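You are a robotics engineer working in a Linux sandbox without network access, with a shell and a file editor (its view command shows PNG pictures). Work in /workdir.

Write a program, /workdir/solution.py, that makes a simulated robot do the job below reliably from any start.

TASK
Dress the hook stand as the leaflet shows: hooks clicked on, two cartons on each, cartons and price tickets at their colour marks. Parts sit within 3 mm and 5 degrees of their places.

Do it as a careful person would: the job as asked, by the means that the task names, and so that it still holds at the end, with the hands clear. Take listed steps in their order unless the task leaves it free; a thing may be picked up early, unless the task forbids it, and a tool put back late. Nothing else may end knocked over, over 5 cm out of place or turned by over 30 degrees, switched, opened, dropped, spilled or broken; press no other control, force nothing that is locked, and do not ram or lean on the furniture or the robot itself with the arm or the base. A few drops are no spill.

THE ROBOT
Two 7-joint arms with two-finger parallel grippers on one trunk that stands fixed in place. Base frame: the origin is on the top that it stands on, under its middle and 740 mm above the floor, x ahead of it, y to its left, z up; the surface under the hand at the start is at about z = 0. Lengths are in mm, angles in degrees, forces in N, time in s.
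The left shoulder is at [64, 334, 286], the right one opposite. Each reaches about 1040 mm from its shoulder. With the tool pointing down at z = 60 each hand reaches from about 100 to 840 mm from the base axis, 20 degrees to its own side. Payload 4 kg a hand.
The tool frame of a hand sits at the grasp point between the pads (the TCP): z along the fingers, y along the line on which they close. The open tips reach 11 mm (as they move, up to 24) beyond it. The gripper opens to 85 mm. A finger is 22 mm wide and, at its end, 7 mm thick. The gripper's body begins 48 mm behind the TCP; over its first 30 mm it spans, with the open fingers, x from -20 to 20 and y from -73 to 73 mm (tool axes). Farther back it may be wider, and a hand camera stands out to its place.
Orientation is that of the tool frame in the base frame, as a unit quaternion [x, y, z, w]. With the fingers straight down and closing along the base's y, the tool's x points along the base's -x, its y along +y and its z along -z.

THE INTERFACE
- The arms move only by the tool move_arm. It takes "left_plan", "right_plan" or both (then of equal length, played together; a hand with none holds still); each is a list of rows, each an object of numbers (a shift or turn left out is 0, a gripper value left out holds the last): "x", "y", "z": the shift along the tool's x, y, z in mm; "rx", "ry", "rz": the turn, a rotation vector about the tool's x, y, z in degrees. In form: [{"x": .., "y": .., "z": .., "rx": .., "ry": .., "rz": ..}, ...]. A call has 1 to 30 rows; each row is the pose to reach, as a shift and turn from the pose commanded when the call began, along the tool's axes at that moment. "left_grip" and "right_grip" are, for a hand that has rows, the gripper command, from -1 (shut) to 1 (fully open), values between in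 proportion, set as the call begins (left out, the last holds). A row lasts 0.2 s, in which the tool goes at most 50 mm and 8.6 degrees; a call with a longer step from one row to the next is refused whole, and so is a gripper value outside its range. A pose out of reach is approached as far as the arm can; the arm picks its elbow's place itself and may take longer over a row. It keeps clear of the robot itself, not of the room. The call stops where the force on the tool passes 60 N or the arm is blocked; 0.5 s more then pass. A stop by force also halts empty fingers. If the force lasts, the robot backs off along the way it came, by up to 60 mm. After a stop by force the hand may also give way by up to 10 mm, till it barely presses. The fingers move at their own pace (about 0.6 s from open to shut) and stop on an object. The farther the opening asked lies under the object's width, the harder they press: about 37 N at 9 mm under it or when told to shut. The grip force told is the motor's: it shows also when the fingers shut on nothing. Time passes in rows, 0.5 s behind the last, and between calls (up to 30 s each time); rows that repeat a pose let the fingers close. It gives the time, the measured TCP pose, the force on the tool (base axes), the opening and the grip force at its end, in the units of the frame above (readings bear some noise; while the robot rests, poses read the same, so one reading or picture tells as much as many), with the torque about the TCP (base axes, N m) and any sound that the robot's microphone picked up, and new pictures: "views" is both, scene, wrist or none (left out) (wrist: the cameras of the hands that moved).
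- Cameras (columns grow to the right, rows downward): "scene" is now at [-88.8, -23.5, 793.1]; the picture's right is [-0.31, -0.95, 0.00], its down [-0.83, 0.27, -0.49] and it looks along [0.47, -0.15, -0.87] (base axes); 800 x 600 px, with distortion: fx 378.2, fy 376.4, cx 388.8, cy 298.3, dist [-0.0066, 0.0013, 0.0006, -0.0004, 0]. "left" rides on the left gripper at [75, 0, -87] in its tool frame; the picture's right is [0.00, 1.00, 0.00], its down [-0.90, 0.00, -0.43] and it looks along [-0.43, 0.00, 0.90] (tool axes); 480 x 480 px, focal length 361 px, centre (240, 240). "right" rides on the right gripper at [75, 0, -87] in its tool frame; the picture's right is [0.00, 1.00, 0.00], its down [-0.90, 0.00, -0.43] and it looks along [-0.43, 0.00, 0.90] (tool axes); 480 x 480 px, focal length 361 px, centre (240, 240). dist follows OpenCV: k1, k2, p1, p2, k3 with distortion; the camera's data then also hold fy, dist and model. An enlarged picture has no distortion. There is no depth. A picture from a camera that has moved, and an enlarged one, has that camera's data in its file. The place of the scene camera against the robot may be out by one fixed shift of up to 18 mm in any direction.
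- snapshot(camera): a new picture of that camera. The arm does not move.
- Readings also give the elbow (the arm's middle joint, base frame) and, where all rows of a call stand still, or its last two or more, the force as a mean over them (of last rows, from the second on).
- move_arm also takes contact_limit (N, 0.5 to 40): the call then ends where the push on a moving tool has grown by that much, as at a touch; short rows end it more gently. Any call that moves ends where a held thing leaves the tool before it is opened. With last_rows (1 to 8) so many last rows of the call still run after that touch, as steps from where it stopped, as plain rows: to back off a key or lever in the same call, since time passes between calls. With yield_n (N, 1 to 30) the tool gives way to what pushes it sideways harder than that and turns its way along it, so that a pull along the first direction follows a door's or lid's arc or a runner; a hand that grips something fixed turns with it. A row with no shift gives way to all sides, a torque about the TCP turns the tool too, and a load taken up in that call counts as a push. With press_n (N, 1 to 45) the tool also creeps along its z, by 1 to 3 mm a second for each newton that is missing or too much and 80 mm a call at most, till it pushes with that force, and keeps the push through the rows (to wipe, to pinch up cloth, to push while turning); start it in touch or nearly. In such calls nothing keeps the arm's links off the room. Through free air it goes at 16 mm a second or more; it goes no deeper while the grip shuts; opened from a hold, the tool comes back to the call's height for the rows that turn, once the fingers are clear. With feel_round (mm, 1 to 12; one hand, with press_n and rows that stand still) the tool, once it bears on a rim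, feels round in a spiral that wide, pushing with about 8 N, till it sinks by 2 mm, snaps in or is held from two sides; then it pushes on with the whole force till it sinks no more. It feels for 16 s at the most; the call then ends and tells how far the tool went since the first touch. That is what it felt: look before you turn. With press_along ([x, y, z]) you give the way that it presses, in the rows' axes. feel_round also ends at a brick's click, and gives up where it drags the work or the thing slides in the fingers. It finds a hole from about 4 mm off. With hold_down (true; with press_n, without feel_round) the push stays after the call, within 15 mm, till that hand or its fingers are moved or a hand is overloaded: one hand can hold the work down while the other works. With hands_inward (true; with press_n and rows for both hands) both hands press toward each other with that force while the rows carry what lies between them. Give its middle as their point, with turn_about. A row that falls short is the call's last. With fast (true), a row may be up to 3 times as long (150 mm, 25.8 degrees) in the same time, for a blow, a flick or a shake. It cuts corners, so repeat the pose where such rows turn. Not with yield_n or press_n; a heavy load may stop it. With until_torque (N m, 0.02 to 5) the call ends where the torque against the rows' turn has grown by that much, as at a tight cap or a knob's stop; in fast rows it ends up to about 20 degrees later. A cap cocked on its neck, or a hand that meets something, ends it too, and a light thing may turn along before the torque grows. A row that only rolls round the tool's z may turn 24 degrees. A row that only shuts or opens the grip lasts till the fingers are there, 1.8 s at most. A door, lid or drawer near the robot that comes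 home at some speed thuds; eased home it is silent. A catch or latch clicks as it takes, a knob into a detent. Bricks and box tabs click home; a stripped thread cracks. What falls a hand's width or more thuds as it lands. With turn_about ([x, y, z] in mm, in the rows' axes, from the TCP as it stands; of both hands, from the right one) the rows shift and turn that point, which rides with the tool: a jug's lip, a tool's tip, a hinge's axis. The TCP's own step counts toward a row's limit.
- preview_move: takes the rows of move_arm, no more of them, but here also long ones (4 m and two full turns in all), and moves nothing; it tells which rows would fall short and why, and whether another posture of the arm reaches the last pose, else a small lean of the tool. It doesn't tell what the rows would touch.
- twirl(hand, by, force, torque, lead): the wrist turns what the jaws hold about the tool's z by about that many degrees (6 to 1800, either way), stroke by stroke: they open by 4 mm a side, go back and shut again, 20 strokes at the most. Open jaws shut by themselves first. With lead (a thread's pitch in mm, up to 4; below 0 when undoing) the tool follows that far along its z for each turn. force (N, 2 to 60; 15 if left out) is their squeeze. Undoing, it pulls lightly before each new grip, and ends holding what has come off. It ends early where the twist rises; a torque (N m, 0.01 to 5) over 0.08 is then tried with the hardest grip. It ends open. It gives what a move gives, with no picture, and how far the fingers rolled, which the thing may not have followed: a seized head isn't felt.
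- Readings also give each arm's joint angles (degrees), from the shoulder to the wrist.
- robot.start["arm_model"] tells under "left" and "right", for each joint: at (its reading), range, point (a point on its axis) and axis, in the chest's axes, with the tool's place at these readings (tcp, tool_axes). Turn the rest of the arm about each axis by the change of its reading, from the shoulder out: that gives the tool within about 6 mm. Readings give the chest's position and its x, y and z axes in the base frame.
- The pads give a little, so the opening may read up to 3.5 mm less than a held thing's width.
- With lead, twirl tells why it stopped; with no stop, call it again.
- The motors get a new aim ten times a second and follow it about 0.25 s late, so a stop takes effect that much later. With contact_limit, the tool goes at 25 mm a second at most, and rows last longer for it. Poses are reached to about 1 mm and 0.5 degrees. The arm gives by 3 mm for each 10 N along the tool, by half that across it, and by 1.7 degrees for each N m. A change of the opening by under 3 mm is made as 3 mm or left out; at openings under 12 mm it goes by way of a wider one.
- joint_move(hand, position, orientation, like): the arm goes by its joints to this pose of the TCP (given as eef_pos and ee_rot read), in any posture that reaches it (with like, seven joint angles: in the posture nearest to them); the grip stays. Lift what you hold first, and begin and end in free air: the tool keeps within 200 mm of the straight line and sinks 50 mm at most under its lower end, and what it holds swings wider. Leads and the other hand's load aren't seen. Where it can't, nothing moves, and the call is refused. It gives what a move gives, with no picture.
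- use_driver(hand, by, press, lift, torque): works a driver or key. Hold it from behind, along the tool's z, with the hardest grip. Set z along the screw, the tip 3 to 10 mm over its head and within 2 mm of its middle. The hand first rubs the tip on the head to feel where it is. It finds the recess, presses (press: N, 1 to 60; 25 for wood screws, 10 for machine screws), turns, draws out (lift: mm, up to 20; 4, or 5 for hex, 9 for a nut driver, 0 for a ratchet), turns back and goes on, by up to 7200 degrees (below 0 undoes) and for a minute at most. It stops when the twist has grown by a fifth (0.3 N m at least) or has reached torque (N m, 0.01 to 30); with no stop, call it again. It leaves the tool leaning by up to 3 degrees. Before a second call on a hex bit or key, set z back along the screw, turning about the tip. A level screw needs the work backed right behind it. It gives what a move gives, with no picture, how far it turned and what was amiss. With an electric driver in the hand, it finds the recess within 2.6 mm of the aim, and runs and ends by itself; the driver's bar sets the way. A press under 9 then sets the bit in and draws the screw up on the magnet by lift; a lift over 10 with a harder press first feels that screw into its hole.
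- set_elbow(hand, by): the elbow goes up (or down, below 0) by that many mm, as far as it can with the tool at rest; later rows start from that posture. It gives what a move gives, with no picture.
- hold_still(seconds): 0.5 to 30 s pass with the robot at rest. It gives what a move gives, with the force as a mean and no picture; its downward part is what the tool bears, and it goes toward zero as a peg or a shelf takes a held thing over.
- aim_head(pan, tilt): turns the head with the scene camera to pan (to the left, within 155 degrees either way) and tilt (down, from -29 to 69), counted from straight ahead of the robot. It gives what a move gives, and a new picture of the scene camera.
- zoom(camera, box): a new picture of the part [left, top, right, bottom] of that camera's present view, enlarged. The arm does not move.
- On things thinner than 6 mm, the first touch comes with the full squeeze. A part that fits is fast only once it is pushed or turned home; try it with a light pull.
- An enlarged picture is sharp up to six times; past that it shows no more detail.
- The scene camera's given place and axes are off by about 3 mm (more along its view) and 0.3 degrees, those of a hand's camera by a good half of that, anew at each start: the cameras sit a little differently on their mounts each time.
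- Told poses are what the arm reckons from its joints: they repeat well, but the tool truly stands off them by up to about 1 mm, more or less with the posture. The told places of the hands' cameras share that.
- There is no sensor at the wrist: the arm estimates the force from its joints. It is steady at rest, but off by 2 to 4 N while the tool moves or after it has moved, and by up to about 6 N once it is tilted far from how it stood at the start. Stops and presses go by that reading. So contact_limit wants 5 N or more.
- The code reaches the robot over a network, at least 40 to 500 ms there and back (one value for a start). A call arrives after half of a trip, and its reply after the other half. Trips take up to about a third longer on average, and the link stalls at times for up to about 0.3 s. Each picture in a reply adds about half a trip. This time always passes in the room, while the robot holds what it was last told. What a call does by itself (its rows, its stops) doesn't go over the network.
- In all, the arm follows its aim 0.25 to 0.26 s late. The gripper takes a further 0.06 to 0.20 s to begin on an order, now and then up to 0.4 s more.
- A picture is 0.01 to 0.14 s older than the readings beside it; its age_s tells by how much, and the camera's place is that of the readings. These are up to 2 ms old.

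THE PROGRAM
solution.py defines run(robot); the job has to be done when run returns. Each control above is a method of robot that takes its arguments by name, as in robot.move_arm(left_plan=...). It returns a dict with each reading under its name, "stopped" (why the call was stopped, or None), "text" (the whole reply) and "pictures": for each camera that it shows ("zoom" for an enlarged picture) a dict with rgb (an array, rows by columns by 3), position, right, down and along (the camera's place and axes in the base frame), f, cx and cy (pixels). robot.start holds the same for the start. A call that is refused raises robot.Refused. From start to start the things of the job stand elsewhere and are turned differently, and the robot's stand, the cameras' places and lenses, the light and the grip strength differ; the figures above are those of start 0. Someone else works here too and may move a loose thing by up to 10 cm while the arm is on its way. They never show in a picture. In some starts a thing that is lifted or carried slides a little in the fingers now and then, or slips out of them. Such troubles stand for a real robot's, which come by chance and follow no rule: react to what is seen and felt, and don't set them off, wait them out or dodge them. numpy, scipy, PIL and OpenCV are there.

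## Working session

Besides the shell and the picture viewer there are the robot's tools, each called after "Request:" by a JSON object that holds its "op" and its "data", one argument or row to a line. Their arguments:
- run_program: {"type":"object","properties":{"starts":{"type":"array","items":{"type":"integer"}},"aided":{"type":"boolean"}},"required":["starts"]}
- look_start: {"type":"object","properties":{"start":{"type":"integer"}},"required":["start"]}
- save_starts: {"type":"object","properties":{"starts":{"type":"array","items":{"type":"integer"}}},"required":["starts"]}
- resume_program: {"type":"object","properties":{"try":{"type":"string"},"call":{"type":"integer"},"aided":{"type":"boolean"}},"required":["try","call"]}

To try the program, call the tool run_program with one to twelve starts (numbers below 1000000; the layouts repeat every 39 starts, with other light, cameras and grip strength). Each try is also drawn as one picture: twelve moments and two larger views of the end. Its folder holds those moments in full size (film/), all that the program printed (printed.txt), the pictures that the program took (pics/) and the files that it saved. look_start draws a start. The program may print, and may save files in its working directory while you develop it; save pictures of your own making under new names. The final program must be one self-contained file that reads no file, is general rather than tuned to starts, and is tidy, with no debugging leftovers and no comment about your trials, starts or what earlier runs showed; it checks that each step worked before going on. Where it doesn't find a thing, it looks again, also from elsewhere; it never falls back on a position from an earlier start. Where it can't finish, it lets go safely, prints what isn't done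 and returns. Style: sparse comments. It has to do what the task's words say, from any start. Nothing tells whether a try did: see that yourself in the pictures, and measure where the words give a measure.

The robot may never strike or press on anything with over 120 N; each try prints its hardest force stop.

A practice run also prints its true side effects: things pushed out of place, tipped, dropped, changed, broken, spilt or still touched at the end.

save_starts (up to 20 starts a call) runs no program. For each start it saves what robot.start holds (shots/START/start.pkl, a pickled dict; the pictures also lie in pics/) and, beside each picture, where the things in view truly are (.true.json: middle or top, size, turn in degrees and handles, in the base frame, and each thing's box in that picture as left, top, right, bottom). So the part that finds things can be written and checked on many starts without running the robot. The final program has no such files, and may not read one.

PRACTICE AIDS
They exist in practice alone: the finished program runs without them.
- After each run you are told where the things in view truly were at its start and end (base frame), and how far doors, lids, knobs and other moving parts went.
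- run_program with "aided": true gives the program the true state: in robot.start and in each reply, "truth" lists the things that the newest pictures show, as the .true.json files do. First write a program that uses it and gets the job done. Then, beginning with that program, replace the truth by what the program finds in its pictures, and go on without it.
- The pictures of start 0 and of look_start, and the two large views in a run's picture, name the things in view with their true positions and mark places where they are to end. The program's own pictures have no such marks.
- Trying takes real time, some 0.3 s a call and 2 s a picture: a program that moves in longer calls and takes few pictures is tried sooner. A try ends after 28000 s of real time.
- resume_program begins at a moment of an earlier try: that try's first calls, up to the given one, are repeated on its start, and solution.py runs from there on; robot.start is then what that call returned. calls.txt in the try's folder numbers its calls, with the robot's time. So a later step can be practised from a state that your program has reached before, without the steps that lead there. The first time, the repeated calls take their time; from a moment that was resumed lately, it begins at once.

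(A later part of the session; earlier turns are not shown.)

```bash
cd /workdir && cat src/a_geom.py src/c_arm.py
```

```text
"""Dress the hook stand in the leaflet's order: hooks, back cartons, front cartons, tickets.

Lengths are in mm and angles in degrees; poses are 4 x 4 matrices in the base frame.
"""
import contextlib
import copy
import functools
import itertools
import math
import re
from collections import Counter, namedtuple

import cv2
import numpy as np
from scipy import ndimage
from scipy.spatial.transform import Rotation


class Trouble(Exception):
    """A step did not work out; the caller looks again and plans anew."""


class OutOfReach(Trouble):
    """The arm would not get along these rows, and hasn't begun them."""


# ---------------------------------------------------------------- geometry

def pose(x=0.0, y=0.0, z=0.0, yaw=0.0, pitch=0.0, roll=0.0):
    a, b, c = math.radians(yaw), math.radians(pitch), math.radians(roll)
    ca, sa, cb, sb, cc, sc = math.cos(a), math.sin(a), math.cos(b), math.sin(b), math.cos(c), math.sin(c)
    return np.array([[ca * cb, ca * sb * sc - sa * cc, ca * sb * cc + sa * sc, x],
                     [sa * cb, sa * sb * sc + ca * cc, sa * sb * cc - ca * sc, y],
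                     [-sb, cb * sc, cb * cc, z],
                     [0.0, 0.0, 0.0, 1.0]])


def frame(position, axes=np.eye(3)):
    M = np.eye(4)
    M[:3, :3], M[:3, 3] = axes, position
    return M


inv = np.linalg.inv


def carry(M, points):
    """Points taken through one pose or through a stack of poses."""
    points = np.asarray(points, float)
    shift = M[..., :3, 3] if points.ndim == 1 else M[..., None, :3, 3]
    return points @ np.swapaxes(M[..., :3, :3], -1, -2) + shift


def unit(v):
    return v / (np.linalg.norm(v, axis=-1, keepdims=True) + 1e-9)


def moved(M, shift):
    return frame(M[:3, 3] + shift, M[:3, :3])


def raised(M, dz):
    return moved(M, (0.0, 0.0, dz))


def heading(M):
    return math.degrees(math.atan2(M[1, 0], M[0, 0]))


def level(X, z):
    return pose(*X[:2, 3], z, heading(X))


def apart(A, B, at=(0.0, 0.0, 0.0)):
    """Distance (of the point `at`) and angle between two poses."""
    cosine = (np.trace(A[:3, :3].T @ B[:3, :3]) - 1) / 2
    return np.linalg.norm(carry(A, at) - carry(B, at)), math.degrees(math.acos(np.clip(cosine, -1, 1)))


def between(A, B, s):
    turn = Rotation.from_matrix(A[:3, :3].T @ B[:3, :3]).as_rotvec()
    return frame(A[:3, 3] + s * (B[:3, 3] - A[:3, 3]), A[:3, :3] @ Rotation.from_rotvec(s * turn).as_matrix())


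def line(A, B, step, turn=8.0):
    """Poses from A (left out) to B."""
    distance, angle = apart(A, B)
    n = max(1, math.ceil(distance / step), math.ceil(angle / turn))
    return [between(A, B, i / n) for i in range(1, n + 1)]


def box(xs, ys, zs, place=np.eye(4)):
    span = np.array([xs, ys, zs], float)
    return place @ frame(span.mean(1)), np.abs(span[:, 1] - span[:, 0]) / 2


ZENITH = np.array([0.0, 0.0, 1e7])


class Boxes:
    def __init__(self, boxes):
        boxes = list(boxes)
        self.frames = np.array([b[0] for b in boxes]).reshape(-1, 4, 4)
        self.halves = np.array([b[1] for b in boxes]).reshape(-1, 3)

    def __iter__(self):
        return zip(self.frames, self.halves)

    def at(self, X):
        return list(zip(X @ self.frames, self.halves))

    def local(self, points, pick=slice(None)):
        F = self.frames[pick]
        return (points[None] - F[:, None, :3, 3]) @ F[:, :3, :3]

    def clearance(self, centres, radii):
        """Smallest gap between any of these balls and any box."""
        radii = np.broadcast_to(radii, centres.shape[:-1]).ravel()
        centres = centres.reshape(-1, 3)
        extent = (np.abs(self.frames[:, :3, :3]) @ self.halves[..., None])[..., 0]
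        middle, gap = self.frames[:, :3, 3], 60.0
        low, high = (centres - radii[:, None]).min(0) - gap, (centres + radii[:, None]).max(0) + gap
        near = np.all((middle + extent > low) & (middle - extent < high), axis=1)
        if not near.any():
            return gap
        out = np.abs(self.local(centres, near)) - self.halves[near, None]
        distance = np.linalg.norm(np.maximum(out, 0), axis=2) + np.minimum(out.max(2), 0)
        return min(gap, float((distance - radii).min()))

    def entry(self, eye, points, grow=0.0):
        """Where each sight line, counted from 0 at the eye to 1 at its point, first meets a box."""
        if not len(self.frames) or not len(points):
            return np.full(len(points), np.inf)
        start = self.local(eye[None])
        way = self.local(points) - start
        way[np.abs(way) < 1e-9] = 1e-9
        half = self.halves[:, None] + grow
        a, b = (-half - start) / way, (half - start) / way
        enter, leave = np.minimum(a, b).max(2), np.maximum(a, b).min(2)
        return np.where((enter < leave) & (leave > 0), enter, np.inf).min(0)

    def crossed(self, eye, points, until=1.0, grow=0.0):
        return self.entry(eye, points, grow) < until

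    def heights(self, points):
        """How high the boxes stand over these spots."""
        return ZENITH[2] * (1 - self.entry(ZENITH, points * (1, 1, 0)))


# ---------------------------------------------------------------- the things

class Shape:
    """Boxes that bound a thing, and points along the edges by which a camera knows it."""

    def __init__(self, solid, drawn, middle, bevels=(), wire=None, step=3.0, rests=(), two_faced=False):
        self.solid, self.drawn = Boxes(solid), Boxes(drawn)
        self.middle = np.array(middle, float)
        self.twins = [pose(), pose(yaw=180)] if two_faced else [pose()]
        rows, inner = [], []
        for (F, half), bevel in itertools.zip_longest(self.drawn, bevels, fillvalue=0.0):
            ticks = [np.linspace(-0.75, 0.75, 2 + int(h / step / 2)) * h if h > 4 else [0] for h in half]
            inner += list(carry(F, list(itertools.product(*ticks))))
            for a in np.flatnonzero(half > 0.7 * step):
                b, c = (a + 1) % 3, (a + 2) % 3
                n = max(2, round(2 * (half[a] - 1) / step))
                for sb, sc, t in itertools.product((-1, 1), (-1, 1), (np.arange(n) + 0.5) / n * 2 - 1):
                    p = np.zeros(3)
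                    p[[a, b, c]] = t * (half[a] - 1), sb * half[b], sc * half[c]
                    rows.append([*carry(F, p), *F[:3, a], *(sb * F[:3, b]), *(sc * F[:3, c]), bevel, 0])
        if wire is not None:
            for (p, q), side in itertools.product(zip(wire, wire[1:]), (-1, 1)):
                rows.append([*((p + q) / 2), *unit(q - p), *np.zeros(6), WIRE, side])
        rows = np.array(rows)
        self.points, self.along, self.face_a, self.face_b = np.split(rows[:, :12], 4, axis=1)
        self.radius, self.side = rows[:, 12], rows[:, 13]
        self.hull, self.inner = self.points[::max(1, len(rows) // 70)], np.array(inner)
        self.rests = [self.laid(turn) for turn in rests]

    def laid(self, turn):
        """The thing so turned and lying on z = 0, its middle over the origin."""
        lowest = (carry(turn, self.points)[:, 2] - WIRE * np.abs(self.side)).min()
        x, y, _ = carry(turn, self.middle)
        return moved(turn, (-x, -y, -lowest))

    def is_level(self, X):
        return any(rest[2, :3] @ X[2, :3] > 0.998 for rest in self.rests)

    def differs(self, A, B):
        """How far the thing's edges move from one pose to the other."""
        return min(np.linalg.norm(carry(A @ twin, self.hull) - carry(B, self.hull), axis=1).max() for twin in self.twins)


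# Stand: origin on the table under the middle of the rail, x to its front.
STATIONS = (-129.0, -43.0, 43.0, 129.0)
PLATE, RAIL_TOP, HOOK_SEAT = 12.0, 175.0, 151.0
SLOT_X, SLOT_TOP = 118.0, 21.7
MARKS = [box((84, 100), (y - 27, y + 27), (PLATE - 1, PLATE + 0.05)) for y in STATIONS]
CARTON_X = (27.3, 55.3)
# Hook: origin under the middle of the clip, x along the loop.
WIRE, WIRE_SLOPE, HOOK_TIP = 2.0, 5.0, 85.0
LOOP = pose(7.15, 0, 2.0, pitch=-WIRE_SLOPE)
# Carton and ticket: origin under their middle, x through their faces.
EYE_LOW, EYE_TOP = 78.0, 89.0
COLOURS = ("red", "green", "blue", "yellow")


def make_stand():
    body = [box((-35, 135), (-190, 190), (1.2, PLATE)), box((-4, 4), (-172, 172), (HOOK_SEAT - 0.3, RAIL_TOP - 1.7))]
    body += [box((-8, 8), (172 * s, 188 * s), (PLATE, 178)) for s in (-1, 1)]
    body += [box((SLOT_X - 6, SLOT_X + 6), (y - 30.2, y + 30.2), (PLATE, SLOT_TOP)) for y in STATIONS]
    body += [box((-2.5, 2.5), (-172, 172), (RAIL_TOP - 3, RAIL_TOP - 0.3))]
    ribs = [box((-4, 4), (y + 15.8 * s, y + 21.8 * s), (RAIL_TOP - 2, RAIL_TOP + 5)) for y in STATIONS for s in (-1, 1)]
    return Shape(body + ribs, body + MARKS, (60, 0, 60), bevels=(3, 0, 2, 2), step=5.0)


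def make_hook():
    clip = [box((4.15 * s, 7.15 * s), (-15, 15), (0, 24)) for s in (-1, 1)] + [box((-7.15, 7.15), (-15, 15), (24, 28))]
    side = np.linspace(1, 68, 23)
    bend = np.radians(np.linspace(-90, 90, 9)[1:-1])
    wire = [(s, -8, 0) for s in side] + [(68 + 8 * math.cos(a), 8 * math.sin(a), 0) for a in bend]
    wire += [(s, 8, 0) for s in side[::-1]]
    loop = [box((0, 74), (6 * s, 10 * s), (-2, 2), LOOP) for s in (-1, 1)] + [box((73, 78), (-8, 8), (-2, 2), LOOP)]
    rests = [pose(pitch=WIRE_SLOPE), pose(pitch=-90), pose(pitch=4, roll=90), pose(pitch=4, roll=-90),
             pose(pitch=13, roll=180), pose(roll=180)]
    return Shape([box((-7.15, 7.15), (-15, 15), (0, 28))] + loop, clip, (30, 0, 10), bevels=(0, 0, 1), wire=carry(LOOP, wire), rests=rests)


def make_carton():
    body, tab = box((-11, 11), (-27, 27), (0, 68)), (-0.7, 0.7)
    rim = [box(tab, (-23, 23), (68, EYE_LOW)), box(tab, (-23, 23), (EYE_TOP, 97))]
    rim += [box(tab, (14 * s, 23 * s), (EYE_LOW - 1, EYE_TOP + 1)) for s in (-1, 1)]
    return Shape([body, box(tab, (-23, 23), (68, 97))], [body] + rim, (0, 0, 45),
                 rests=[pose(), pose(pitch=-90), pose(roll=90)], two_faced=True)


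def make_ticket():
    card = [box((-1.5, 1.5), (-25, 25), (0, 38))]
    return Shape(card, card, (0, 0, 19), step=2.0, rests=[pose(), pose(pitch=-90)], two_faced=True)


STAND, HOOK, CARTON, TICKET = make_stand(), make_hook(), make_carton(), make_ticket()
RACK_FLOOR, RACK_TOP = 8.0, 17.0
TABLE = box((-3000, 3000), (-3000, 3000), (-100, 0))
POCKET = Boxes([box((-6, 6), (-30, 30), (0, RACK_TOP)), box((-20, 20), (-33, 33), (0, RACK_FLOOR - 1))])


# ---------------------------------------------------------------- the hand

FULL_GAP = 85.0
CAMERA = frame((75, 0, -87), np.array([[0, 1, 0], [-0.9023, 0, -0.4311], [-0.4311, 0, 0.9023]]).T)
CAMERA_SQUINT = 25.54
HIGH = 420.0


def tip_reach(gap):
    """How far the finger tips stand beyond the TCP at this opening."""
    return math.sqrt(57.5 ** 2 - (gap / 2 - 5.7) ** 2) - 33.0


@functools.lru_cache(maxsize=64)
def hand_balls(gap):
    """Balls (x, y, z, radius in the tool frame) that fill the gripper, its camera and the wrist."""
    g, t = gap / 2, tip_reach(gap)
    knuckle = np.array([np.interp(gap, (0, 34, 58, 85), (56, 61, 62.5, 62)),
                        np.interp(gap, (0, 34, 58, 85), (-61, -70, -77, -87))])
    heel, outer, root = np.array([g + 7.5, t - 43]), np.array([g + 25.5, t - 50]), np.array([13.0, -78.0])
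    finger = [(x, g + 3.6, t - 3.5 - z, 3.6) for x in (-7.5, -2.5, 2.5, 7.5) for z in range(0, 31, 6)]
    finger += [(x, g + 8, t - z, 5.5) for x in (-3, 3) for z in (10, 18, 26, 34)]
    for a, b, n, xs in ((heel, outer, 2, (-7, 7)), (outer, knuckle, 6, (-7, 7)), (heel, root, 5, (-13, 0, 13))):
        finger += [(x, *(a + (b - a) * s), 7.0) for x in xs for s in np.linspace(0, 1, n + 1)[:n + (b is knuckle)]]
    finger += [(0, 10, -63, 15), (0, 23, -80, 20), (0, 48, -80, 9), (56, 11, -149, 17), (56, 33, -149, 17)]
    body = [(0, 0, -z, 40) for z in (120, 150, 185, 220)] + [(0, 0, -z, 48) for z in (265, 309)]
    body += [(-42, 0, -92, 19), (-42, 0, -112, 19), (81, 0, -100, 21), (48, 0, -118, 9), (62, 0, -112, 9)]
    finger = np.array(finger)
    return np.vstack([finger, finger * (1, -1, 1, 1), body])


def looking(target, distance, side, slant):
    """Tool pose whose camera sees the target from the heading `side`, `slant` away from straight above."""
    R = pose(yaw=side, pitch=slant - CAMERA_SQUINT, roll=180)
    return moved(R, np.array(target, float) - carry(R @ CAMERA, (0, 0, distance)))


class Reach:
    """The arm with its elbow up: joint angles, room to the joint limits and where the links lie."""

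    def __init__(self, model, chest):
        points = np.array(model["point"]) + chest
        self.shoulder = np.array([points[0, 0], points[0, 1], points[1, 2]])
        self.upper = np.linalg.norm(points[3] - points[1])
        self.fore = np.linalg.norm(points[5] - points[3])
        self.hand = np.linalg.norm(np.array(model["tcp"]) + chest - points[5])
        self.sense = np.sign(model["axis"][0][2])
        self.home = pose(self.shoulder[0] + 360, self.shoulder[1], HIGH, roll=180)
        self.folded = pose(self.shoulder[0] + 400, self.shoulder[1], 1020, pitch=-110, roll=180)

    def wrist(self, tools):
        return tools[..., :3, 3] - self.hand * tools[..., :3, 2]

    def solve(self, tools):
        tools = np.reshape(tools, (-1, 4, 4))
        w = self.wrist(tools) - self.shoulder
        out, d = np.hypot(w[:, 0], w[:, 1]), np.linalg.norm(w, axis=1)
        swing = np.arctan2(w[:, 1], w[:, 0])
        bend = np.arccos(np.clip((d ** 2 - self.upper ** 2 - self.fore ** 2) / (2 * self.upper * self.fore), -1, 1))
        lift = np.arctan2(out, w[:, 2]) - np.arctan2(self.fore * np.sin(bend), self.upper + self.fore * np.cos(bend))
        forearm = Rotation.from_euler("ZY", np.stack([swing, lift + bend], 1)).as_matrix()
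        Q = np.swapaxes(forearm, 1, 2) @ tools[:, :3, :3]
        twist, nod = np.arctan2(Q[:, 1, 2], Q[:, 0, 2]), np.arccos(np.clip(Q[:, 2, 2], -1, 1))
        spin = np.arctan2(-Q[:, 2, 1], Q[:, 2, 0])
        s = self.sense
        q = np.degrees(np.stack([s * swing, lift, 0 * lift, bend, -s * twist, nod, -s * spin], 1))
        room = np.min([150 - np.abs(q[:, 0]), q[:, 1] + 30, (q[:, 3] - 18) / 2, (143 - q[:, 3]) * 2.5,
                       110 - np.abs(q[:, 4]), q[:, 5] - 14, (112 - q[:, 5]) * 1.5, (166 - np.abs(q[:, 6])) / 2,
                       (out - 120) / 4], axis=0)
        elbow = self.shoulder + self.upper * np.stack(
            [np.sin(lift) * np.cos(swing), np.sin(lift) * np.sin(swing), np.cos(lift)], 1)
        return q, room, elbow

    def room(self, tools):
        return float(self.solve(tools)[1].min())

    def lean(self, tools):
        """The upper arm's least angle from upright. Far below zero, the arm tends to wind up as it swings."""
        return float(self.solve(tools)[0][:, 1].min())

    def links(self, tools):
        elbow = self.solve(tools)[2][:, None]
        wrist = self.wrist(np.reshape(tools, (-1, 4, 4)))[:, None]
        s = np.linspace(0, 1, 5)[None, :, None]
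        return np.concatenate([wrist + (elbow - wrist) * s, elbow + (self.shoulder - elbow) * s[:, 1:3]], axis=1)

    def split(self, tool):
        """The tool's turn as tilt and spin against the direction in which the arm points."""
        w = self.wrist(tool) - self.shoulder
        R = (pose(yaw=math.degrees(math.atan2(w[1], w[0])), roll=180)[:3, :3]).T @ tool[:3, :3]
        axis = np.cross((0, 0, 1), R[:, 2])
        tilt = unit(axis) * math.atan2(np.linalg.norm(axis), R[2, 2])
        rest = Rotation.from_rotvec(tilt).as_matrix().T @ R
        return np.append(tilt, math.atan2(rest[1, 0], rest[0, 0]))

    def arc(self, A, B, height, slope, bulge):
        """Poses from A to B: up to `height` at `slope`, the wrist bulging aside, the spin never wrapping."""
        a, b = self.wrist(A)[:2], self.wrist(B)[:2]
        from_turn, to_turn = self.split(A), self.split(B)
        length = np.linalg.norm(b - a)
        run = max(length, np.linalg.norm((B - A)[:2, 3]), 30.0)
        n = math.ceil(max(run / 25, np.degrees(np.linalg.norm(to_turn - from_turn)) / 8, 3))
        s = np.linspace(0, 1, n + 1)
        aside = unit(np.array([a[1] - b[1], b[0] - a[0]]))
        xy = a + np.outer(s, b - a) + np.outer(bulge * np.sin(np.pi * s), aside)
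        turn = from_turn + np.outer(s, to_turn - from_turn)
        out = xy - self.shoulder[:2]
        R = (Rotation.from_euler("ZX", np.stack([np.arctan2(out[:, 1], out[:, 0]), 0 * s + np.pi], 1))
             * Rotation.from_rotvec(turn[:, :3]) * Rotation.from_rotvec(np.outer(turn[:, 3], (0, 0, 1)))).as_matrix()
        z = np.minimum(height, np.minimum(A[2, 3] + slope * (run * s + 5), B[2, 3] + slope * (run * (1 - s) + 5)))
        z = np.maximum(z, A[2, 3] + s * (B[2, 3] - A[2, 3]))
        way = [frame((*(p + self.hand * r[:2, 2]), h), r) for p, r, h in zip(xy, R, z)]
        return np.array([M for P, Q in zip([A] + way, way + [B]) for M in line(P, Q, 30, 12)])
# ---------------------------------------------------------------- moving

STRIDE = 45.0


def paced(way, step, reach, turn=8.0):
    """The way cut into equal rows, its first pose left out."""
    swings = np.abs(np.diff(np.unwrap(reach.solve(np.array(way))[0][:, 0], period=360)))
    costs = [max(d / step, a / turn, s / turn, 1e-6) for (d, a), s in zip(map(apart, way, way[1:]), swings)]
    marks = np.concatenate([[0], np.cumsum(costs)])
    places = np.interp(np.linspace(0, marks[-1], math.ceil(marks[-1]) + 1)[1:], marks, range(len(way)))
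    return [between(way[int(s)], way[min(int(s) + 1, len(way) - 1)], s % 1) for s in places]


class Arm:
    """Sends one arm its rows, keeps track of its tool and of where it was at each sound, and takes its pictures."""

    def __init__(self, robot, side):
        self.robot, self.side = robot, side
        self.reach = Reach(robot.start["arm_model"][side], np.array(robot.start["chest position"]))
        self.seats, self.trim, self.mount, self.view = [], np.eye(4), CAMERA, None
        self.heard = {}
        self.take_in(robot.start)
        self.aim = self.tool

    def take_in(self, reply):
        self.reply = reply
        self.tool = frame(self.read("eef_pos"), Rotation.from_quat(self.read("ee_rot")).as_matrix())
        self.gap = float(self.read("finger_gap"))

    def read(self, name):
        return np.array(self.reply[f"{self.side}_{name}"], float)

    def call(self, control, **arguments):
        try:
            self.take_in(getattr(self.robot, control)(**arguments))
        except self.robot.Refused as refusal:
            raise Trouble(str(refusal)) from refusal
        for sounds in re.findall(r"^heard(.*)", self.reply["text"], re.MULTILINE):
            self.heard.update(dict.fromkeys(re.findall(r"\w+", sounds), self.tool[:3, 3]))
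        self.aim = self.tool

    def holding(self):
        return self.read("finger_force") > 4 and self.gap > 1.2

    def develop(self):
        """The camera's place is told more finely than the tool's, so the tool is taken from it."""
        picture = self.reply["pictures"][self.side]
        camera = camera_of(picture)
        seat = inv(CAMERA) @ inv(self.tool) @ camera
        self.seats.append([*seat[:3, 3], *Rotation.from_matrix(seat[:3, :3]).as_rotvec(degrees=True)])
        self.mount = CAMERA @ twist(np.mean(self.seats, axis=0)) @ self.trim
        camera = camera @ self.trim
        self.aim = self.tool = camera @ inv(self.mount)
        self.view = View(picture, camera, self.view and self.view.balance, self.fingers_at(self.tool, self.gap))
        return self.view

    @staticmethod
    def fingers_at(tool, gap):
        balls = hand_balls(round(gap, 1))
        balls = balls[balls[:, 2] > -90]
        return np.column_stack([carry(tool, balls[:, :3]), balls[:, 3]])

    def foresee(self, tool):
        """The geometry of the view that the camera would have there."""
        view = copy.copy(self.view)
        view.camera, view.hand = tool @ self.mount, self.fingers_at(tool, FULL_GAP)
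        return view

    def rows(self, legs, step):
        rows = []
        for leg in legs:
            last = rows[-1] if rows else self.aim
            rows += rows[-1:] + paced([last, *np.reshape(leg, (-1, 4, 4))], step, self.reach)
        return rows

    def send(self, rows, opening=None, look=False, touch=None, preview=False):
        order = {f"{self.side}_plan": [self.row(M) for M in rows]}
        if preview and "fall short" in (text := self.robot.preview_move(**order)["text"]):
            note("  preview", text)
            raise OutOfReach(text)
        if opening is not None:
            order[f"{self.side}_grip"] = float(np.clip(2 * opening / FULL_GAP - 1, -1, 1))
        if touch is not None:
            order["contact_limit"] = touch
        self.call("move_arm", views="wrist" if look else "none", **order)
        stopped = self.reply["stopped"]
        if stopped and touch is not None and "as was asked" in stopped:
            return True
        if stopped:
            raise Trouble(stopped)
        self.aim = rows[-1]
        if look:
            self.develop()
        return False

    def go(self, *legs, step=STRIDE, opening=None, look=False, touch=None):
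        """Go along the legs, each a pose or a way. Tells whether a touch of `touch` N ended the move."""
        rows = self.rows(legs, step)
        rows += rows[-1:] * (look and touch is None)
        chunks = np.array_split(np.array(rows), math.ceil(len(rows) / 30))
        return any(self.send(chunk, opening, look and chunk is chunks[-1], touch) for chunk in chunks)

    def fly(self, arcs, opening):
        """Go along arcs through free air and take a picture. A swing twists the upper arm, the more so the
        more upright it stands, so long ones are cut into stages."""
        rows = self.rows(arcs, STRIDE)
        q = self.reach.solve(np.array([self.aim, *rows]))[0]
        twist = np.abs(np.diff(np.unwrap(q[:, 0], period=360))) * np.interp(q[1:, 1], (0, 25), (1.2, 0.5))
        spent = np.cumsum(np.maximum(twist / 50, 1 / 27))
        ends = np.searchsorted(spent, np.linspace(0, spent[-1], math.ceil(spent[-1]) + 1)[1:-1])
        stages = np.split(np.array(rows + rows[-1:]), ends)
        for stage in stages:
            self.send(stage, opening, stage is stages[-1], preview=True)
            self.raise_elbow()

    def row(self, M):
        step = inv(self.aim) @ M
        values = [*step[:3, 3], *Rotation.from_matrix(step[:3, :3]).as_rotvec(degrees=True)]
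        return dict(zip(("x", "y", "z", "rx", "ry", "rz"), map(float, values)))

    def fingers(self, opening):
        self.go(self.aim, opening=opening)

    def joint_move(self, M):
        """Go by the joints to this pose, with the elbow up; false if that is refused."""
        with contextlib.suppress(Trouble):
            self.call("joint_move", hand=self.side, position=M[:3, 3].tolist(), like=self.reach.solve(M)[0][0].tolist(),
                      orientation=Rotation.from_matrix(M[:3, :3]).as_quat().tolist())
            return True
        return False

    def fold(self, M):
        """Go by the joints to this pose; where that is refused, set out from elsewhere."""
        for stop in (self.reach.home, between(self.tool, M, 0.5), raised(self.reach.home, 100), between(self.reach.home, M, 0.5)):
            if self.joint_move(M):
                return
            if not self.joint_move(stop):
                with contextlib.suppress(OutOfReach):
                    self.send(self.rows([moved(self.tool, (self.reach.home - self.tool)[:3, 3] / 3)], STRIDE), preview=True)
        if not self.joint_move(M):
            raise Trouble(f"the {self.side} arm can't change its posture")

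    def raise_elbow(self):
        """Undo the upper arm's twist with the tool at rest. Near upright, the elbow's height doesn't tell it."""
        q, _, elbow = self.reach.solve(self.tool)
        twist = abs(self.read("joint angles")[2])
        if q[0, 1] < 12 and 35 < twist < 100:
            self.joint_move(self.tool)
        elif twist > 35 or np.linalg.norm(elbow[0] - self.read("elbow")) > 70:
            self.call("set_elbow", hand=self.side, by=200)

    def straighten(self):
        """Back to the posture for which moves are planned."""
        if np.abs(self.read("joint angles") - self.reach.solve(self.tool)[0]).max() > 90:
            self.send(self.rows([raised(self.tool, max(10.0, HIGH - self.tool[2, 3]))], STRIDE), preview=True)
            self.fold(self.reach.home)

    def wait(self):
        self.call("hold_still", seconds=1.0)
```

```bash
cd /workdir && cat src/b_sight.py
```

```text
# ---------------------------------------------------------------- seeing

# Each paint's wedge in log-chroma, counted from the table's colour: direction, where it begins, narrowness.
HUES = {"red": (2, 0.18, 1.2), "green": (-150, 0.14, 0.75), "blue": (122, 0.36, 1.2), "yellow": (-80, 0.28, 1.2)}
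GAMMA = 2.2
PRINT_STROKE = 4.0
FAINT_EDGE = 0.02
NOTHING = Boxes([])
CORNERS = np.array(list(itertools.product((-1, 1), repeat=3)), float)
FRAMEWORK = np.array([p for p in itertools.product(np.linspace(-1, 1, 9), repeat=3) if np.sort(np.abs(p))[1] == 1])
Fit = namedtuple("Fit", "X support seen fill")


def ramp(value, low, high):
    return np.clip((value - low) / (high - low), 0, 1)


def camera_of(picture):
    axes = np.stack([picture["right"], picture["down"], picture["along"]], 1)
    return frame(picture["position"], Rotation.from_matrix(axes).as_matrix())


def twist(d):
    return frame(d[:3], Rotation.from_rotvec(d[3:6], degrees=True).as_matrix())


def doubled(v):
    """Directions with their angles doubled, so that their sense doesn't count."""
    return np.stack([v[..., 0] ** 2 - v[..., 1] ** 2, 2 * v[..., 0] * v[..., 1]], -1)


def sample(image, uv):
    flat = (uv.reshape(len(uv), -1, 2) - 0.5).astype(np.float32)
    return cv2.remap(image, flat, None, cv2.INTER_LINEAR).reshape(uv.shape[:-1] + image.shape[2:])


class View:
    """A picture with its camera's pose, the paints in it and the hand that hides part of it."""

    def __init__(self, picture, camera, balance=None, hand=np.zeros((0, 4))):
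        self.camera, self.hand = camera, hand
        self.focal = np.array([picture["f"], picture.get("fy", picture["f"])], float)
        self.centre = np.array([picture["cx"], picture["cy"]], float)
        self.rgb = picture["rgb"].astype(np.float32)
        if picture.get("dist") is not None:
            K = np.array([[self.focal[0], 0, self.centre[0]], [0, self.focal[1], self.centre[1]], [0, 0, 1]])
            self.rgb = cv2.undistort(self.rgb, K, np.array(picture["dist"], float))
        self.size = np.array(self.rgb.shape[1::-1])
        r, g, b = cv2.split(np.log(cv2.GaussianBlur(self.rgb, (0, 0), 0.8) + 4))
        tones = np.dstack([r - g, b - g, g])
        self.balance = self.table_tone(tones) if balance is None else balance
        self.u, self.v, self.light = cv2.split(tones - self.balance)
        self.paints = {}

    def table_tone(self, tones):
        """The commonest tone on the top round the robot."""
        rows, columns = np.mgrid[0:self.size[1]:4, 0:self.size[0]:4].reshape(2, -1)
        x, y, _ = self.ground(np.stack([columns, rows], 1)).T
        tones = tones[rows, columns]
        tones = tones[(np.abs(x - 150) < 300) & (np.abs(y) < 800) & (tones[:, 2] > math.log(60))]
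        counts, us, vs = np.histogram2d(tones[:, 0], tones[:, 1], bins=100, range=[[-1, 1], [-1, 1]])
        i, j = np.unravel_index(cv2.GaussianBlur(counts, (0, 0), 1).argmax(), counts.shape)
        near = np.hypot(tones[:, 0] - us[i] - 0.01, tones[:, 1] - vs[j] - 0.01) < 0.05
        return np.median(tones[near], axis=0)

    def toward(self, angle):
        c, s = math.cos(math.radians(angle)), math.sin(math.radians(angle))
        return self.u * c + self.v * s, np.abs(self.v * c - self.u * s)

    def paint(self, name):
        if name not in self.paints:
            if name in HUES:
                direction, start, narrowness = HUES[name]
                along, across = self.toward(direction)
                share = ramp(along - narrowness * across, start - 0.1, start + 0.06)
            elif name == "stand":
                share = 1 - self.paint("table")
            elif name == "wood":
                share = ramp(np.abs(self.u - 0.19), 0.14, 0.1) * ramp(np.abs(self.v + 0.17), 0.2, 0.15) * ramp(self.light, -0.1, -0.3)
            else:
                along, across = self.toward(112)
                if name == "table":
                    share = ramp(along, 0.08, 0.04) * ramp(along, -0.24, -0.16) * ramp(across, 0.09, 0.05)
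                else:
                    share = ramp(along, 0.04, 0.09) * ramp(along, 0.4, 0.3) * ramp(across, 0.13, 0.08)
                share = share * ramp(self.light, -1.5, -1.1)
            self.paints[name] = share.astype(np.float32)
        return self.paints[name]

    def body(self, paint):
        """What may be a thing of this paint; at a glancing angle blue looks grey."""
        return np.maximum(self.paint(paint), 0.7 * self.paint("metal")) if paint == "blue" else self.paint(paint)

    def grain(self):
        """Which way the picture's edges run. Bright metal takes on any colour, so it is known by this."""
        image = cv2.GaussianBlur(np.log(self.rgb + 25), (0, 0), 0.7)
        du, dv = (cv2.Sobel(image, cv2.CV_32F, *order, scale=1 / 8) for order in ((1, 0), (0, 1)))
        field = doubled(np.stack([dv, -du], -1)).mean(2)
        return field / (np.linalg.norm(field, axis=2, keepdims=True) + FAINT_EDGE ** 2)

    def fine(self):
        """Fine structure, such as wire; a plain edge between two faces doesn't count."""
        image = cv2.GaussianBlur(np.log(self.rgb + 25), (0, 0), 0.7)
        depth = (cv2.morphologyEx(image, cv2.MORPH_CLOSE, disc(3)) - cv2.morphologyEx(image, cv2.MORPH_OPEN, disc(3))).max(2)
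        return np.float32(ramp(depth - 2 * np.median(depth), 0.02, 0.09))

    def fingers(self):
        image = np.zeros(self.light.shape, np.uint8)
        for (u, v), depth, radius in zip(*self.project(self.hand[:, :3]), self.hand[:, 3]):
            if depth > 20:
                cv2.circle(image, (round(u), round(v)), round(self.focal[0] * (radius + 2.5) / depth), 1, -1)
        return image

    @property
    def eye(self):
        return self.camera[:3, 3]

    def project(self, points):
        local = (points - self.eye) @ self.camera[:3, :3]
        depth = np.maximum(local[..., 2], 1.0)
        return self.centre + self.focal * local[..., :2] / depth[..., None], depth

    def ground(self, uv, z=0.0):
        flat = (uv - self.centre) / self.focal
        ray = flat @ self.camera[:3, :2].T + self.camera[:3, 2]
        return self.eye + ray * ((z - self.eye[2]) / np.minimum(ray[..., 2:], -1e-3))

    def shows(self, points, blocks=NOTHING, border=6):
        """Which points lie in the picture with neither the hand nor a block before them."""
        uv, depth = self.project(points)
        ok = np.all((uv > border) & (uv < self.size - border), axis=1) & (depth > 20)
        ok[ok] = ~blocks.crossed(self.eye, points[ok], 0.995, -0.4)
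        way, balls = points[ok] - self.eye, self.hand[:, :3] - self.eye
        nearest = np.clip(balls @ unit(way).T, 0, np.linalg.norm(way, axis=1))
        miss = (balls ** 2).sum(1)[:, None] - 2 * nearest * (balls @ unit(way).T) + nearest ** 2
        ok[ok] = ~(miss < (self.hand[:, 3:] + 0.6) ** 2).any(0)
        return ok

    def outline(self, boxes):
        """Polygons in the picture that together cover these boxes."""
        projected = (self.project(carry(F, FRAMEWORK * half)) for F, half in boxes)
        return [cv2.convexHull(np.float32(uv[depth > 20]))[:, 0] for uv, depth in projected if (depth > 20).sum() > 2]

    def depths(self, blocks):
        """For each pixel, the least depth at which a block stands in or next to it."""
        rows, columns = np.mgrid[2:self.size[1]:4, 2:self.size[0]:4]
        flat = (np.stack([columns.ravel(), rows.ravel()], 1) - self.centre) / self.focal
        depth = blocks.entry(self.eye, carry(self.camera, np.column_stack([flat, np.ones(len(flat))])), 1.0)
        depth = cv2.erode(np.float32(depth.clip(0, 5000)).reshape(rows.shape), disc(1))
        return cv2.resize(depth, tuple(self.size), interpolation=cv2.INTER_NEAREST)

    def mask(self, polygons, corner=(0, 0), size=None, grow=0):
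        image = np.zeros(tuple((self.size if size is None else size)[::-1]), np.uint8)
        for polygon in polygons:
            cv2.fillPoly(image, [np.int32(np.clip(polygon - corner - 0.5, -9000, 9000) * 16)], 1, shift=4)
        return cv2.dilate(image, np.ones((2 * grow + 1,) * 2))

    def contour(self, shape, X, blocks=None):
        """Points on the shape's edges that face the camera (with `blocks`: and aren't hidden), the way across
        each edge, and whether it is a crease."""
        eye = carry(inv(X), self.eye)
        sight = unit(shape.points - eye)
        facing = [(face * sight).sum(1) < -0.04 for face in (shape.face_a, shape.face_b)]
        aside = unit(np.cross(shape.along, sight))
        corner, crease = shape.face_a + shape.face_b, facing[0] & facing[1]
        aside *= np.sign(shape.side + (corner * aside).sum(1))[:, None]
        keep = (facing[0] | facing[1] | (shape.side != 0)) & (np.abs((shape.along * sight).sum(1)) < 0.95)
        keep[keep] = ~shape.drawn.crossed(eye, shape.points[keep], 0.997, -0.3)
        if blocks is not None:
            keep[keep] = self.shows(carry(X, shape.points[keep]), blocks)
        points = shape.points + shape.radius[:, None] * (np.where(crease[:, None], unit(corner), aside) - corner)
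        P, along = carry(X, points[keep]), shape.along[keep] @ X[:3, :3].T
        uv = self.project(P)[0]
        return P, aside[keep] @ X[:3, :3].T, crease[keep], uv, unit(self.project(P + along)[0] - uv)

    def edges(self, shape, X, paint, reach, blocks, alike=NOTHING):
        """For each visible point on the shape's edges, the picture's edges within `reach` mm across it.
        Outer edges are those with neither the shape itself nor a thing of like paint behind them."""
        P, aside, crease, uv, tangent = self.contour(shape, X, blocks)
        if len(P) < 4:
            return None
        outer = ~crease & ~Boxes(shape.drawn.at(X)).crossed(self.eye, P + 1.2 * aside, 9.0)
        backed = alike.crossed(self.eye, P + 2 * aside, 9.0)
        normal = tangent[:, ::-1] * (-1, 1)
        scale = ((self.project(P + aside)[0] - uv) * normal).sum(1)
        normal, scale = normal * np.sign(scale)[:, None], np.abs(scale)
        n = math.ceil(2 * (reach * np.median(scale) + 1)) + 5
        steps = np.arange(-n, n + 1) / 2
        taps = uv[:, None] + steps[:, None] * normal[:, None]
        colour = sum(sample(self.rgb, taps + t * tangent[:, None]) for t in (-1.3, 0, 1.3)) / 3
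        colour = colour.mean((1, 2), keepdims=True).clip(20) ** (1 - GAMMA) * colour ** GAMMA / GAMMA
        slope = np.sqrt(((colour[:, 6:-2] - colour[:, 2:-6]) ** 2).mean(2))
        table = sample(self.paint("table"), taps)
        onto_table = table[:, 8:] * (1 - table[:, :-8])
        if paint in HUES:
            own, body = sample(self.paint(paint), taps), sample(self.body(paint), taps)
            tint = sample(self.toward(HUES[paint][0])[0], taps).clip(0.01)
            fades = np.maximum(1 - own[:, 8:], ramp(tint[:, 8:] / tint[:, :-8], 0.75, 0.45))
            leaves = np.max([own[:, :-8] * fades, body[:, :-8] - body[:, 8:], 0.7 * onto_table], axis=0)
            lettering = sample(self.paint(paint), taps + (PRINT_STROKE * scale[:, None] * normal)[:, None])[:, 4:-4]
            leaves *= 1 - 0.8 * lettering * ~backed[:, None]
            within = 0.5 * body[:, :-8] * body[:, 8:]
            gate = np.maximum(leaves * outer[:, None], within * (backed | ~outer)[:, None])
        else:
            gate = np.where(outer[:, None], 0.5 * (1 - table[:, :-8] * table[:, 8:] * 0.6 + onto_table), 0.5)
            outer |= paint == "stand"
        left, middle, right = slope[:, :-2], slope[:, 1:-1], slope[:, 2:]
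        strength = ((middle > left) & (middle >= right)) * ramp(middle, 3, 7) * middle / (middle + 10) * gate[:, 1:-1]
        offset = steps[5:-5] + 0.25 * np.clip((right - left) / np.maximum(2 * middle - left - right, 1e-3), -1, 1)
        best = np.argsort(-strength, axis=1)[:, :5]
        offset, strength = (np.take_along_axis(a, best, 1) for a in (offset, strength))
        return P, aside, offset / scale[:, None], strength, np.hypot(0.35 / scale, 0.25 + 0.5 * crease), outer & ~backed

    def fill(self, shape, X, paint, blocks):
        """Own paint less bare table over the shape's visible faces; for metal, how well the edges run along its own."""
        if paint == "metal":
            *_, uv, tangent = self.contour(shape, X, blocks)
            return (sample(self.grain, uv) * doubled(tangent)).sum(1) if len(uv) else np.zeros(0)
        points = carry(X, shape.inner)
        points = points[self.shows(points, blocks)]
        if not len(points):
            return np.zeros(0)
        uv = self.project(points)[0]
        return sample(self.body(paint), uv) - sample(self.paint("table"), uv)


def levers(F, points, ways):
    """How far the points go along their ways for each mm and degree of a twist in the frame F."""
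    return np.hstack([ways @ F[:3, :3], np.radians(np.cross(points - F[:3, 3], ways) @ F[:3, :3])])


def fit(shape, paint, X, views, spread, reach=5.0, about=None, blocks=NOTHING, alike=NOTHING, mount=None):
    """The pose near X (within `spread`, as a twist in the frame `about`) that lays the shape's edges on
    those in the views. With `mount`, the spread of the camera's seat, the views' cameras are set right too."""
    F = pose(*carry(X, shape.middle), heading(X)) if about is None else about
    prior = 1 / np.array([*spread, *(mount or ())], float) ** 2
    total, start, cameras = np.zeros(len(prior)), X, [view.camera for view in views]
    while True:
        found = [(view, view.edges(shape, X, paint, max(reach, 2.0), blocks, alike)) for view in views]
        found = [(view, e) for view, e in found if e is not None]
        if not found:
            return Fit(X, 0.0, 0, 0.0)
        offset, strength, noise, outer = (np.concatenate([e[i] for _, e in found]) for i in range(2, 6))
        if reach < 0.6:
            break
        J = np.vstack([np.hstack([levers(F, *e[:2])] + [-levers(view.camera, *e[:2])] * bool(mount))
                       for view, e in found])
        share = min(1.0, 40 * len(found) / len(J))
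        step = np.zeros(len(prior))
        for width in (0.8, 0.7, 0.6, 0.5, 0.45):
            sigma = np.hypot(width * reach, noise)
            pull = strength * np.exp(-0.5 * ((offset - (J @ step)[:, None]) / sigma[:, None]) ** 2)
            mass = pull.sum(1)
            weight = share * mass / (mass + 0.25) / np.hypot(0.25 * reach, noise) ** 2
            target = (pull * offset).sum(1) / (mass + 1e-9)
            step = np.linalg.solve(J.T @ (J * weight[:, None]) + np.diag(prior), J.T @ (weight * target) - prior * total)
        total += step
        X = F @ twist(total) @ inv(F) @ start
        if mount:
            for view, camera in zip(views, cameras):
                view.camera = camera @ twist(total[6:])
        reach *= 0.55
    met = ((strength > 0.2) & (np.abs(offset) < 0.4 + 2 * noise[:, None])).any(1)
    fill = np.concatenate([view.fill(shape, X, paint, blocks) for view, _ in found])
    return Fit(X, met[outer].sum() / max(outer.sum(), 8), int(outer.sum()), fill.mean() if len(fill) else 0.0)


def paint_stencil(shape, X, view, slack):
    """The silhouette and, counting against, a ring round it; with the place of its corner in the picture."""
    polygons = view.outline(shape.drawn.at(X))
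    corners = np.vstack(polygons)
    low = np.floor(corners.min(0)).astype(int) - 3 * slack - 1
    inside = view.mask(polygons, low, np.ceil(corners.max(0)).astype(int) + 3 * slack + 2 - low)
    ring = cv2.dilate(inside, disc(3 * slack)) - cv2.dilate(inside, disc(slack))
    return np.dstack([inside / max(inside.sum(), 1), ring / -max(float(ring.sum()), 1)]), low


def grain_stencil(shape, X, view, _):
    *_, uv, tangent = view.contour(shape, X)
    low, pixels = uv.min(0).astype(int), uv.astype(int)
    stencil = np.zeros((*(pixels.max(0) - low + 1)[::-1], 2))
    np.add.at(stencil, tuple((pixels - low).T[::-1]), doubled(tangent) / len(uv))
    return stencil, low


def disc(radius):
    return cv2.getStructuringElement(cv2.MORPH_ELLIPSE, (2 * radius + 1,) * 2)


def match(shape, paint, view, poses, radius, hidden=0.0, count=3):
    """Slide each pose's stencil over the picture, up to `radius` mm each way; the best poses first."""
    scale = view.focal[0] / view.project(carry(poses[0], shape.middle))[1]
    slack, span = max(1, round(2.2 * scale)), int(radius * scale) + 1
    if paint == "metal":
        make, evidence = grain_stencil, cv2.GaussianBlur(view.grain * np.atleast_3d(np.float32(1 - hidden)), (0, 0), 0.8 * scale)
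    else:
        body = (view.body(paint) - view.paint("table")) * (1 - hidden)
        make = paint_stencil
        evidence = np.dstack([0.3 * body + 0.7 * cv2.dilate(body, disc(slack)), view.paint(paint) * (1 - hidden)])
    results = []
    for X in poses:
        if view.project(carry(X, shape.hull))[1].min() < 80:
            continue
        stencil, low = make(shape, X, view, slack)
        window = cv2.warpAffine(evidence, np.float32([[1, 0, span - low[0]], [0, 1, span - low[1]]]),
                                tuple(n + 2 * span for n in stencil.shape[1::-1]), flags=cv2.INTER_NEAREST)
        _, score, _, at = cv2.minMaxLoc(cv2.matchTemplate(window, stencil.astype(np.float32), cv2.TM_CCORR))
        middle = carry(X, shape.middle)
        results.append((score, moved(X, view.ground(view.project(middle)[0] + at - span, middle[2]) - middle)))
    best = []
    for score, X in sorted(results, key=lambda r: -r[0]):
        if len(best) < count and all(shape.differs(X, other) > 14 for _, other in best):
            best.append((score, X))
    return best


def merit(result):
    return result.support + 0.5 * min(result.fill, 0.7)


def same_print(old, new, face):
    """Whether the print on this box lies on the same pixels in both views."""
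    inside = cv2.erode(old.mask(old.outline([face])), np.ones((13, 13))) > 0
    if inside.sum() < 300:
        return False
    a, b = (np.log(view.rgb.mean(2) + 10) for view in (old, new))
    a, b = (cv2.GaussianBlur(image, (0, 0), 1) - cv2.GaussianBlur(image, (0, 0), 4) for image in (a, b))
    likeness = {shift: np.corrcoef(a[inside], np.roll(b, shift, (0, 1))[inside])[0, 1]
                for shift in itertools.product((0, -1, 1, -3, 3), repeat=2)}
    return max(likeness, key=likeness.get) == (0, 0) and likeness[0, 0] > 0.4


def right_way_up(view, X, blocks):
    """A ticket's pose, turned so that the blank strip, or else the hidden one, is at its foot."""
    face = math.copysign(1.5, carry(inv(X), view.eye)[0])
    strips = (carry(X, list(itertools.product([face], range(-20, 21), range(z, z + 8)))) for z in (4, 27))
    foot, head = (sample(view.rgb, view.project(strip)[0]).mean(1).std() * (view.shows(strip, blocks).mean() > 0.4)
                  for strip in strips)
    return X @ pose(z=38, roll=180) if foot > head else X


CUBE = 3.0
CUBES = np.stack(np.mgrid[-40:41, -40:41, 0:75], -1) * CUBE


def nestle(shape, cloud, corner, centre, count=5):
    """The poses, in any turn, in which the shape takes up most of a cloud of cubes round its centre."""
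    chance, middle = np.random.default_rng(0), shape.hull.mean(0)

    def scores(turns, places, field):
        points = (shape.hull - middle) @ np.swapaxes(turns.as_matrix(), 1, 2) + places[:, None]
        return ndimage.map_coordinates(field, ((points - corner) / CUBE).T, order=1, cval=-1.0).mean(0)

    turns = Rotation.from_quat(chance.normal(size=(6000, 4)))
    places = centre + chance.normal(0, 8, (6000, 3))
    fields = {size: ndimage.gaussian_filter(ndimage.maximum_filter(cloud, size), size / 3) for size in (1, 3, 5)}
    kept = np.argsort(-scores(turns, places, fields[5]))[:50]
    for size, step in [(5, 10), (5, 7), (3, 7), (3, 5), (3, 4), (3, 3), (1, 3), (1, 2), (1, 2), (1, 1.5), (1, 1)]:
        kept = np.repeat(kept, 40)
        change = chance.normal(0, step, (len(kept), 6)) * (np.arange(len(kept)) % 40 > 0)[:, None]
        turns, places = Rotation.from_rotvec(1.5 * change[:, 3:], degrees=True) * turns[kept], places[kept] + change[:, :3] / 2
        score = scores(turns, places, fields[size])
        kept = score.reshape(-1, 40).argmax(1) + np.arange(0, len(kept), 40)
    best = []
    for i in sorted(kept, key=lambda i: -score[i]):
        X = frame(places[i], turns[i].as_matrix()) @ frame(-middle)
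        if len(best) < count and all(shape.differs(X, other) > 9 for _, other in best):
            best.append((score[i], X))
    return best
```

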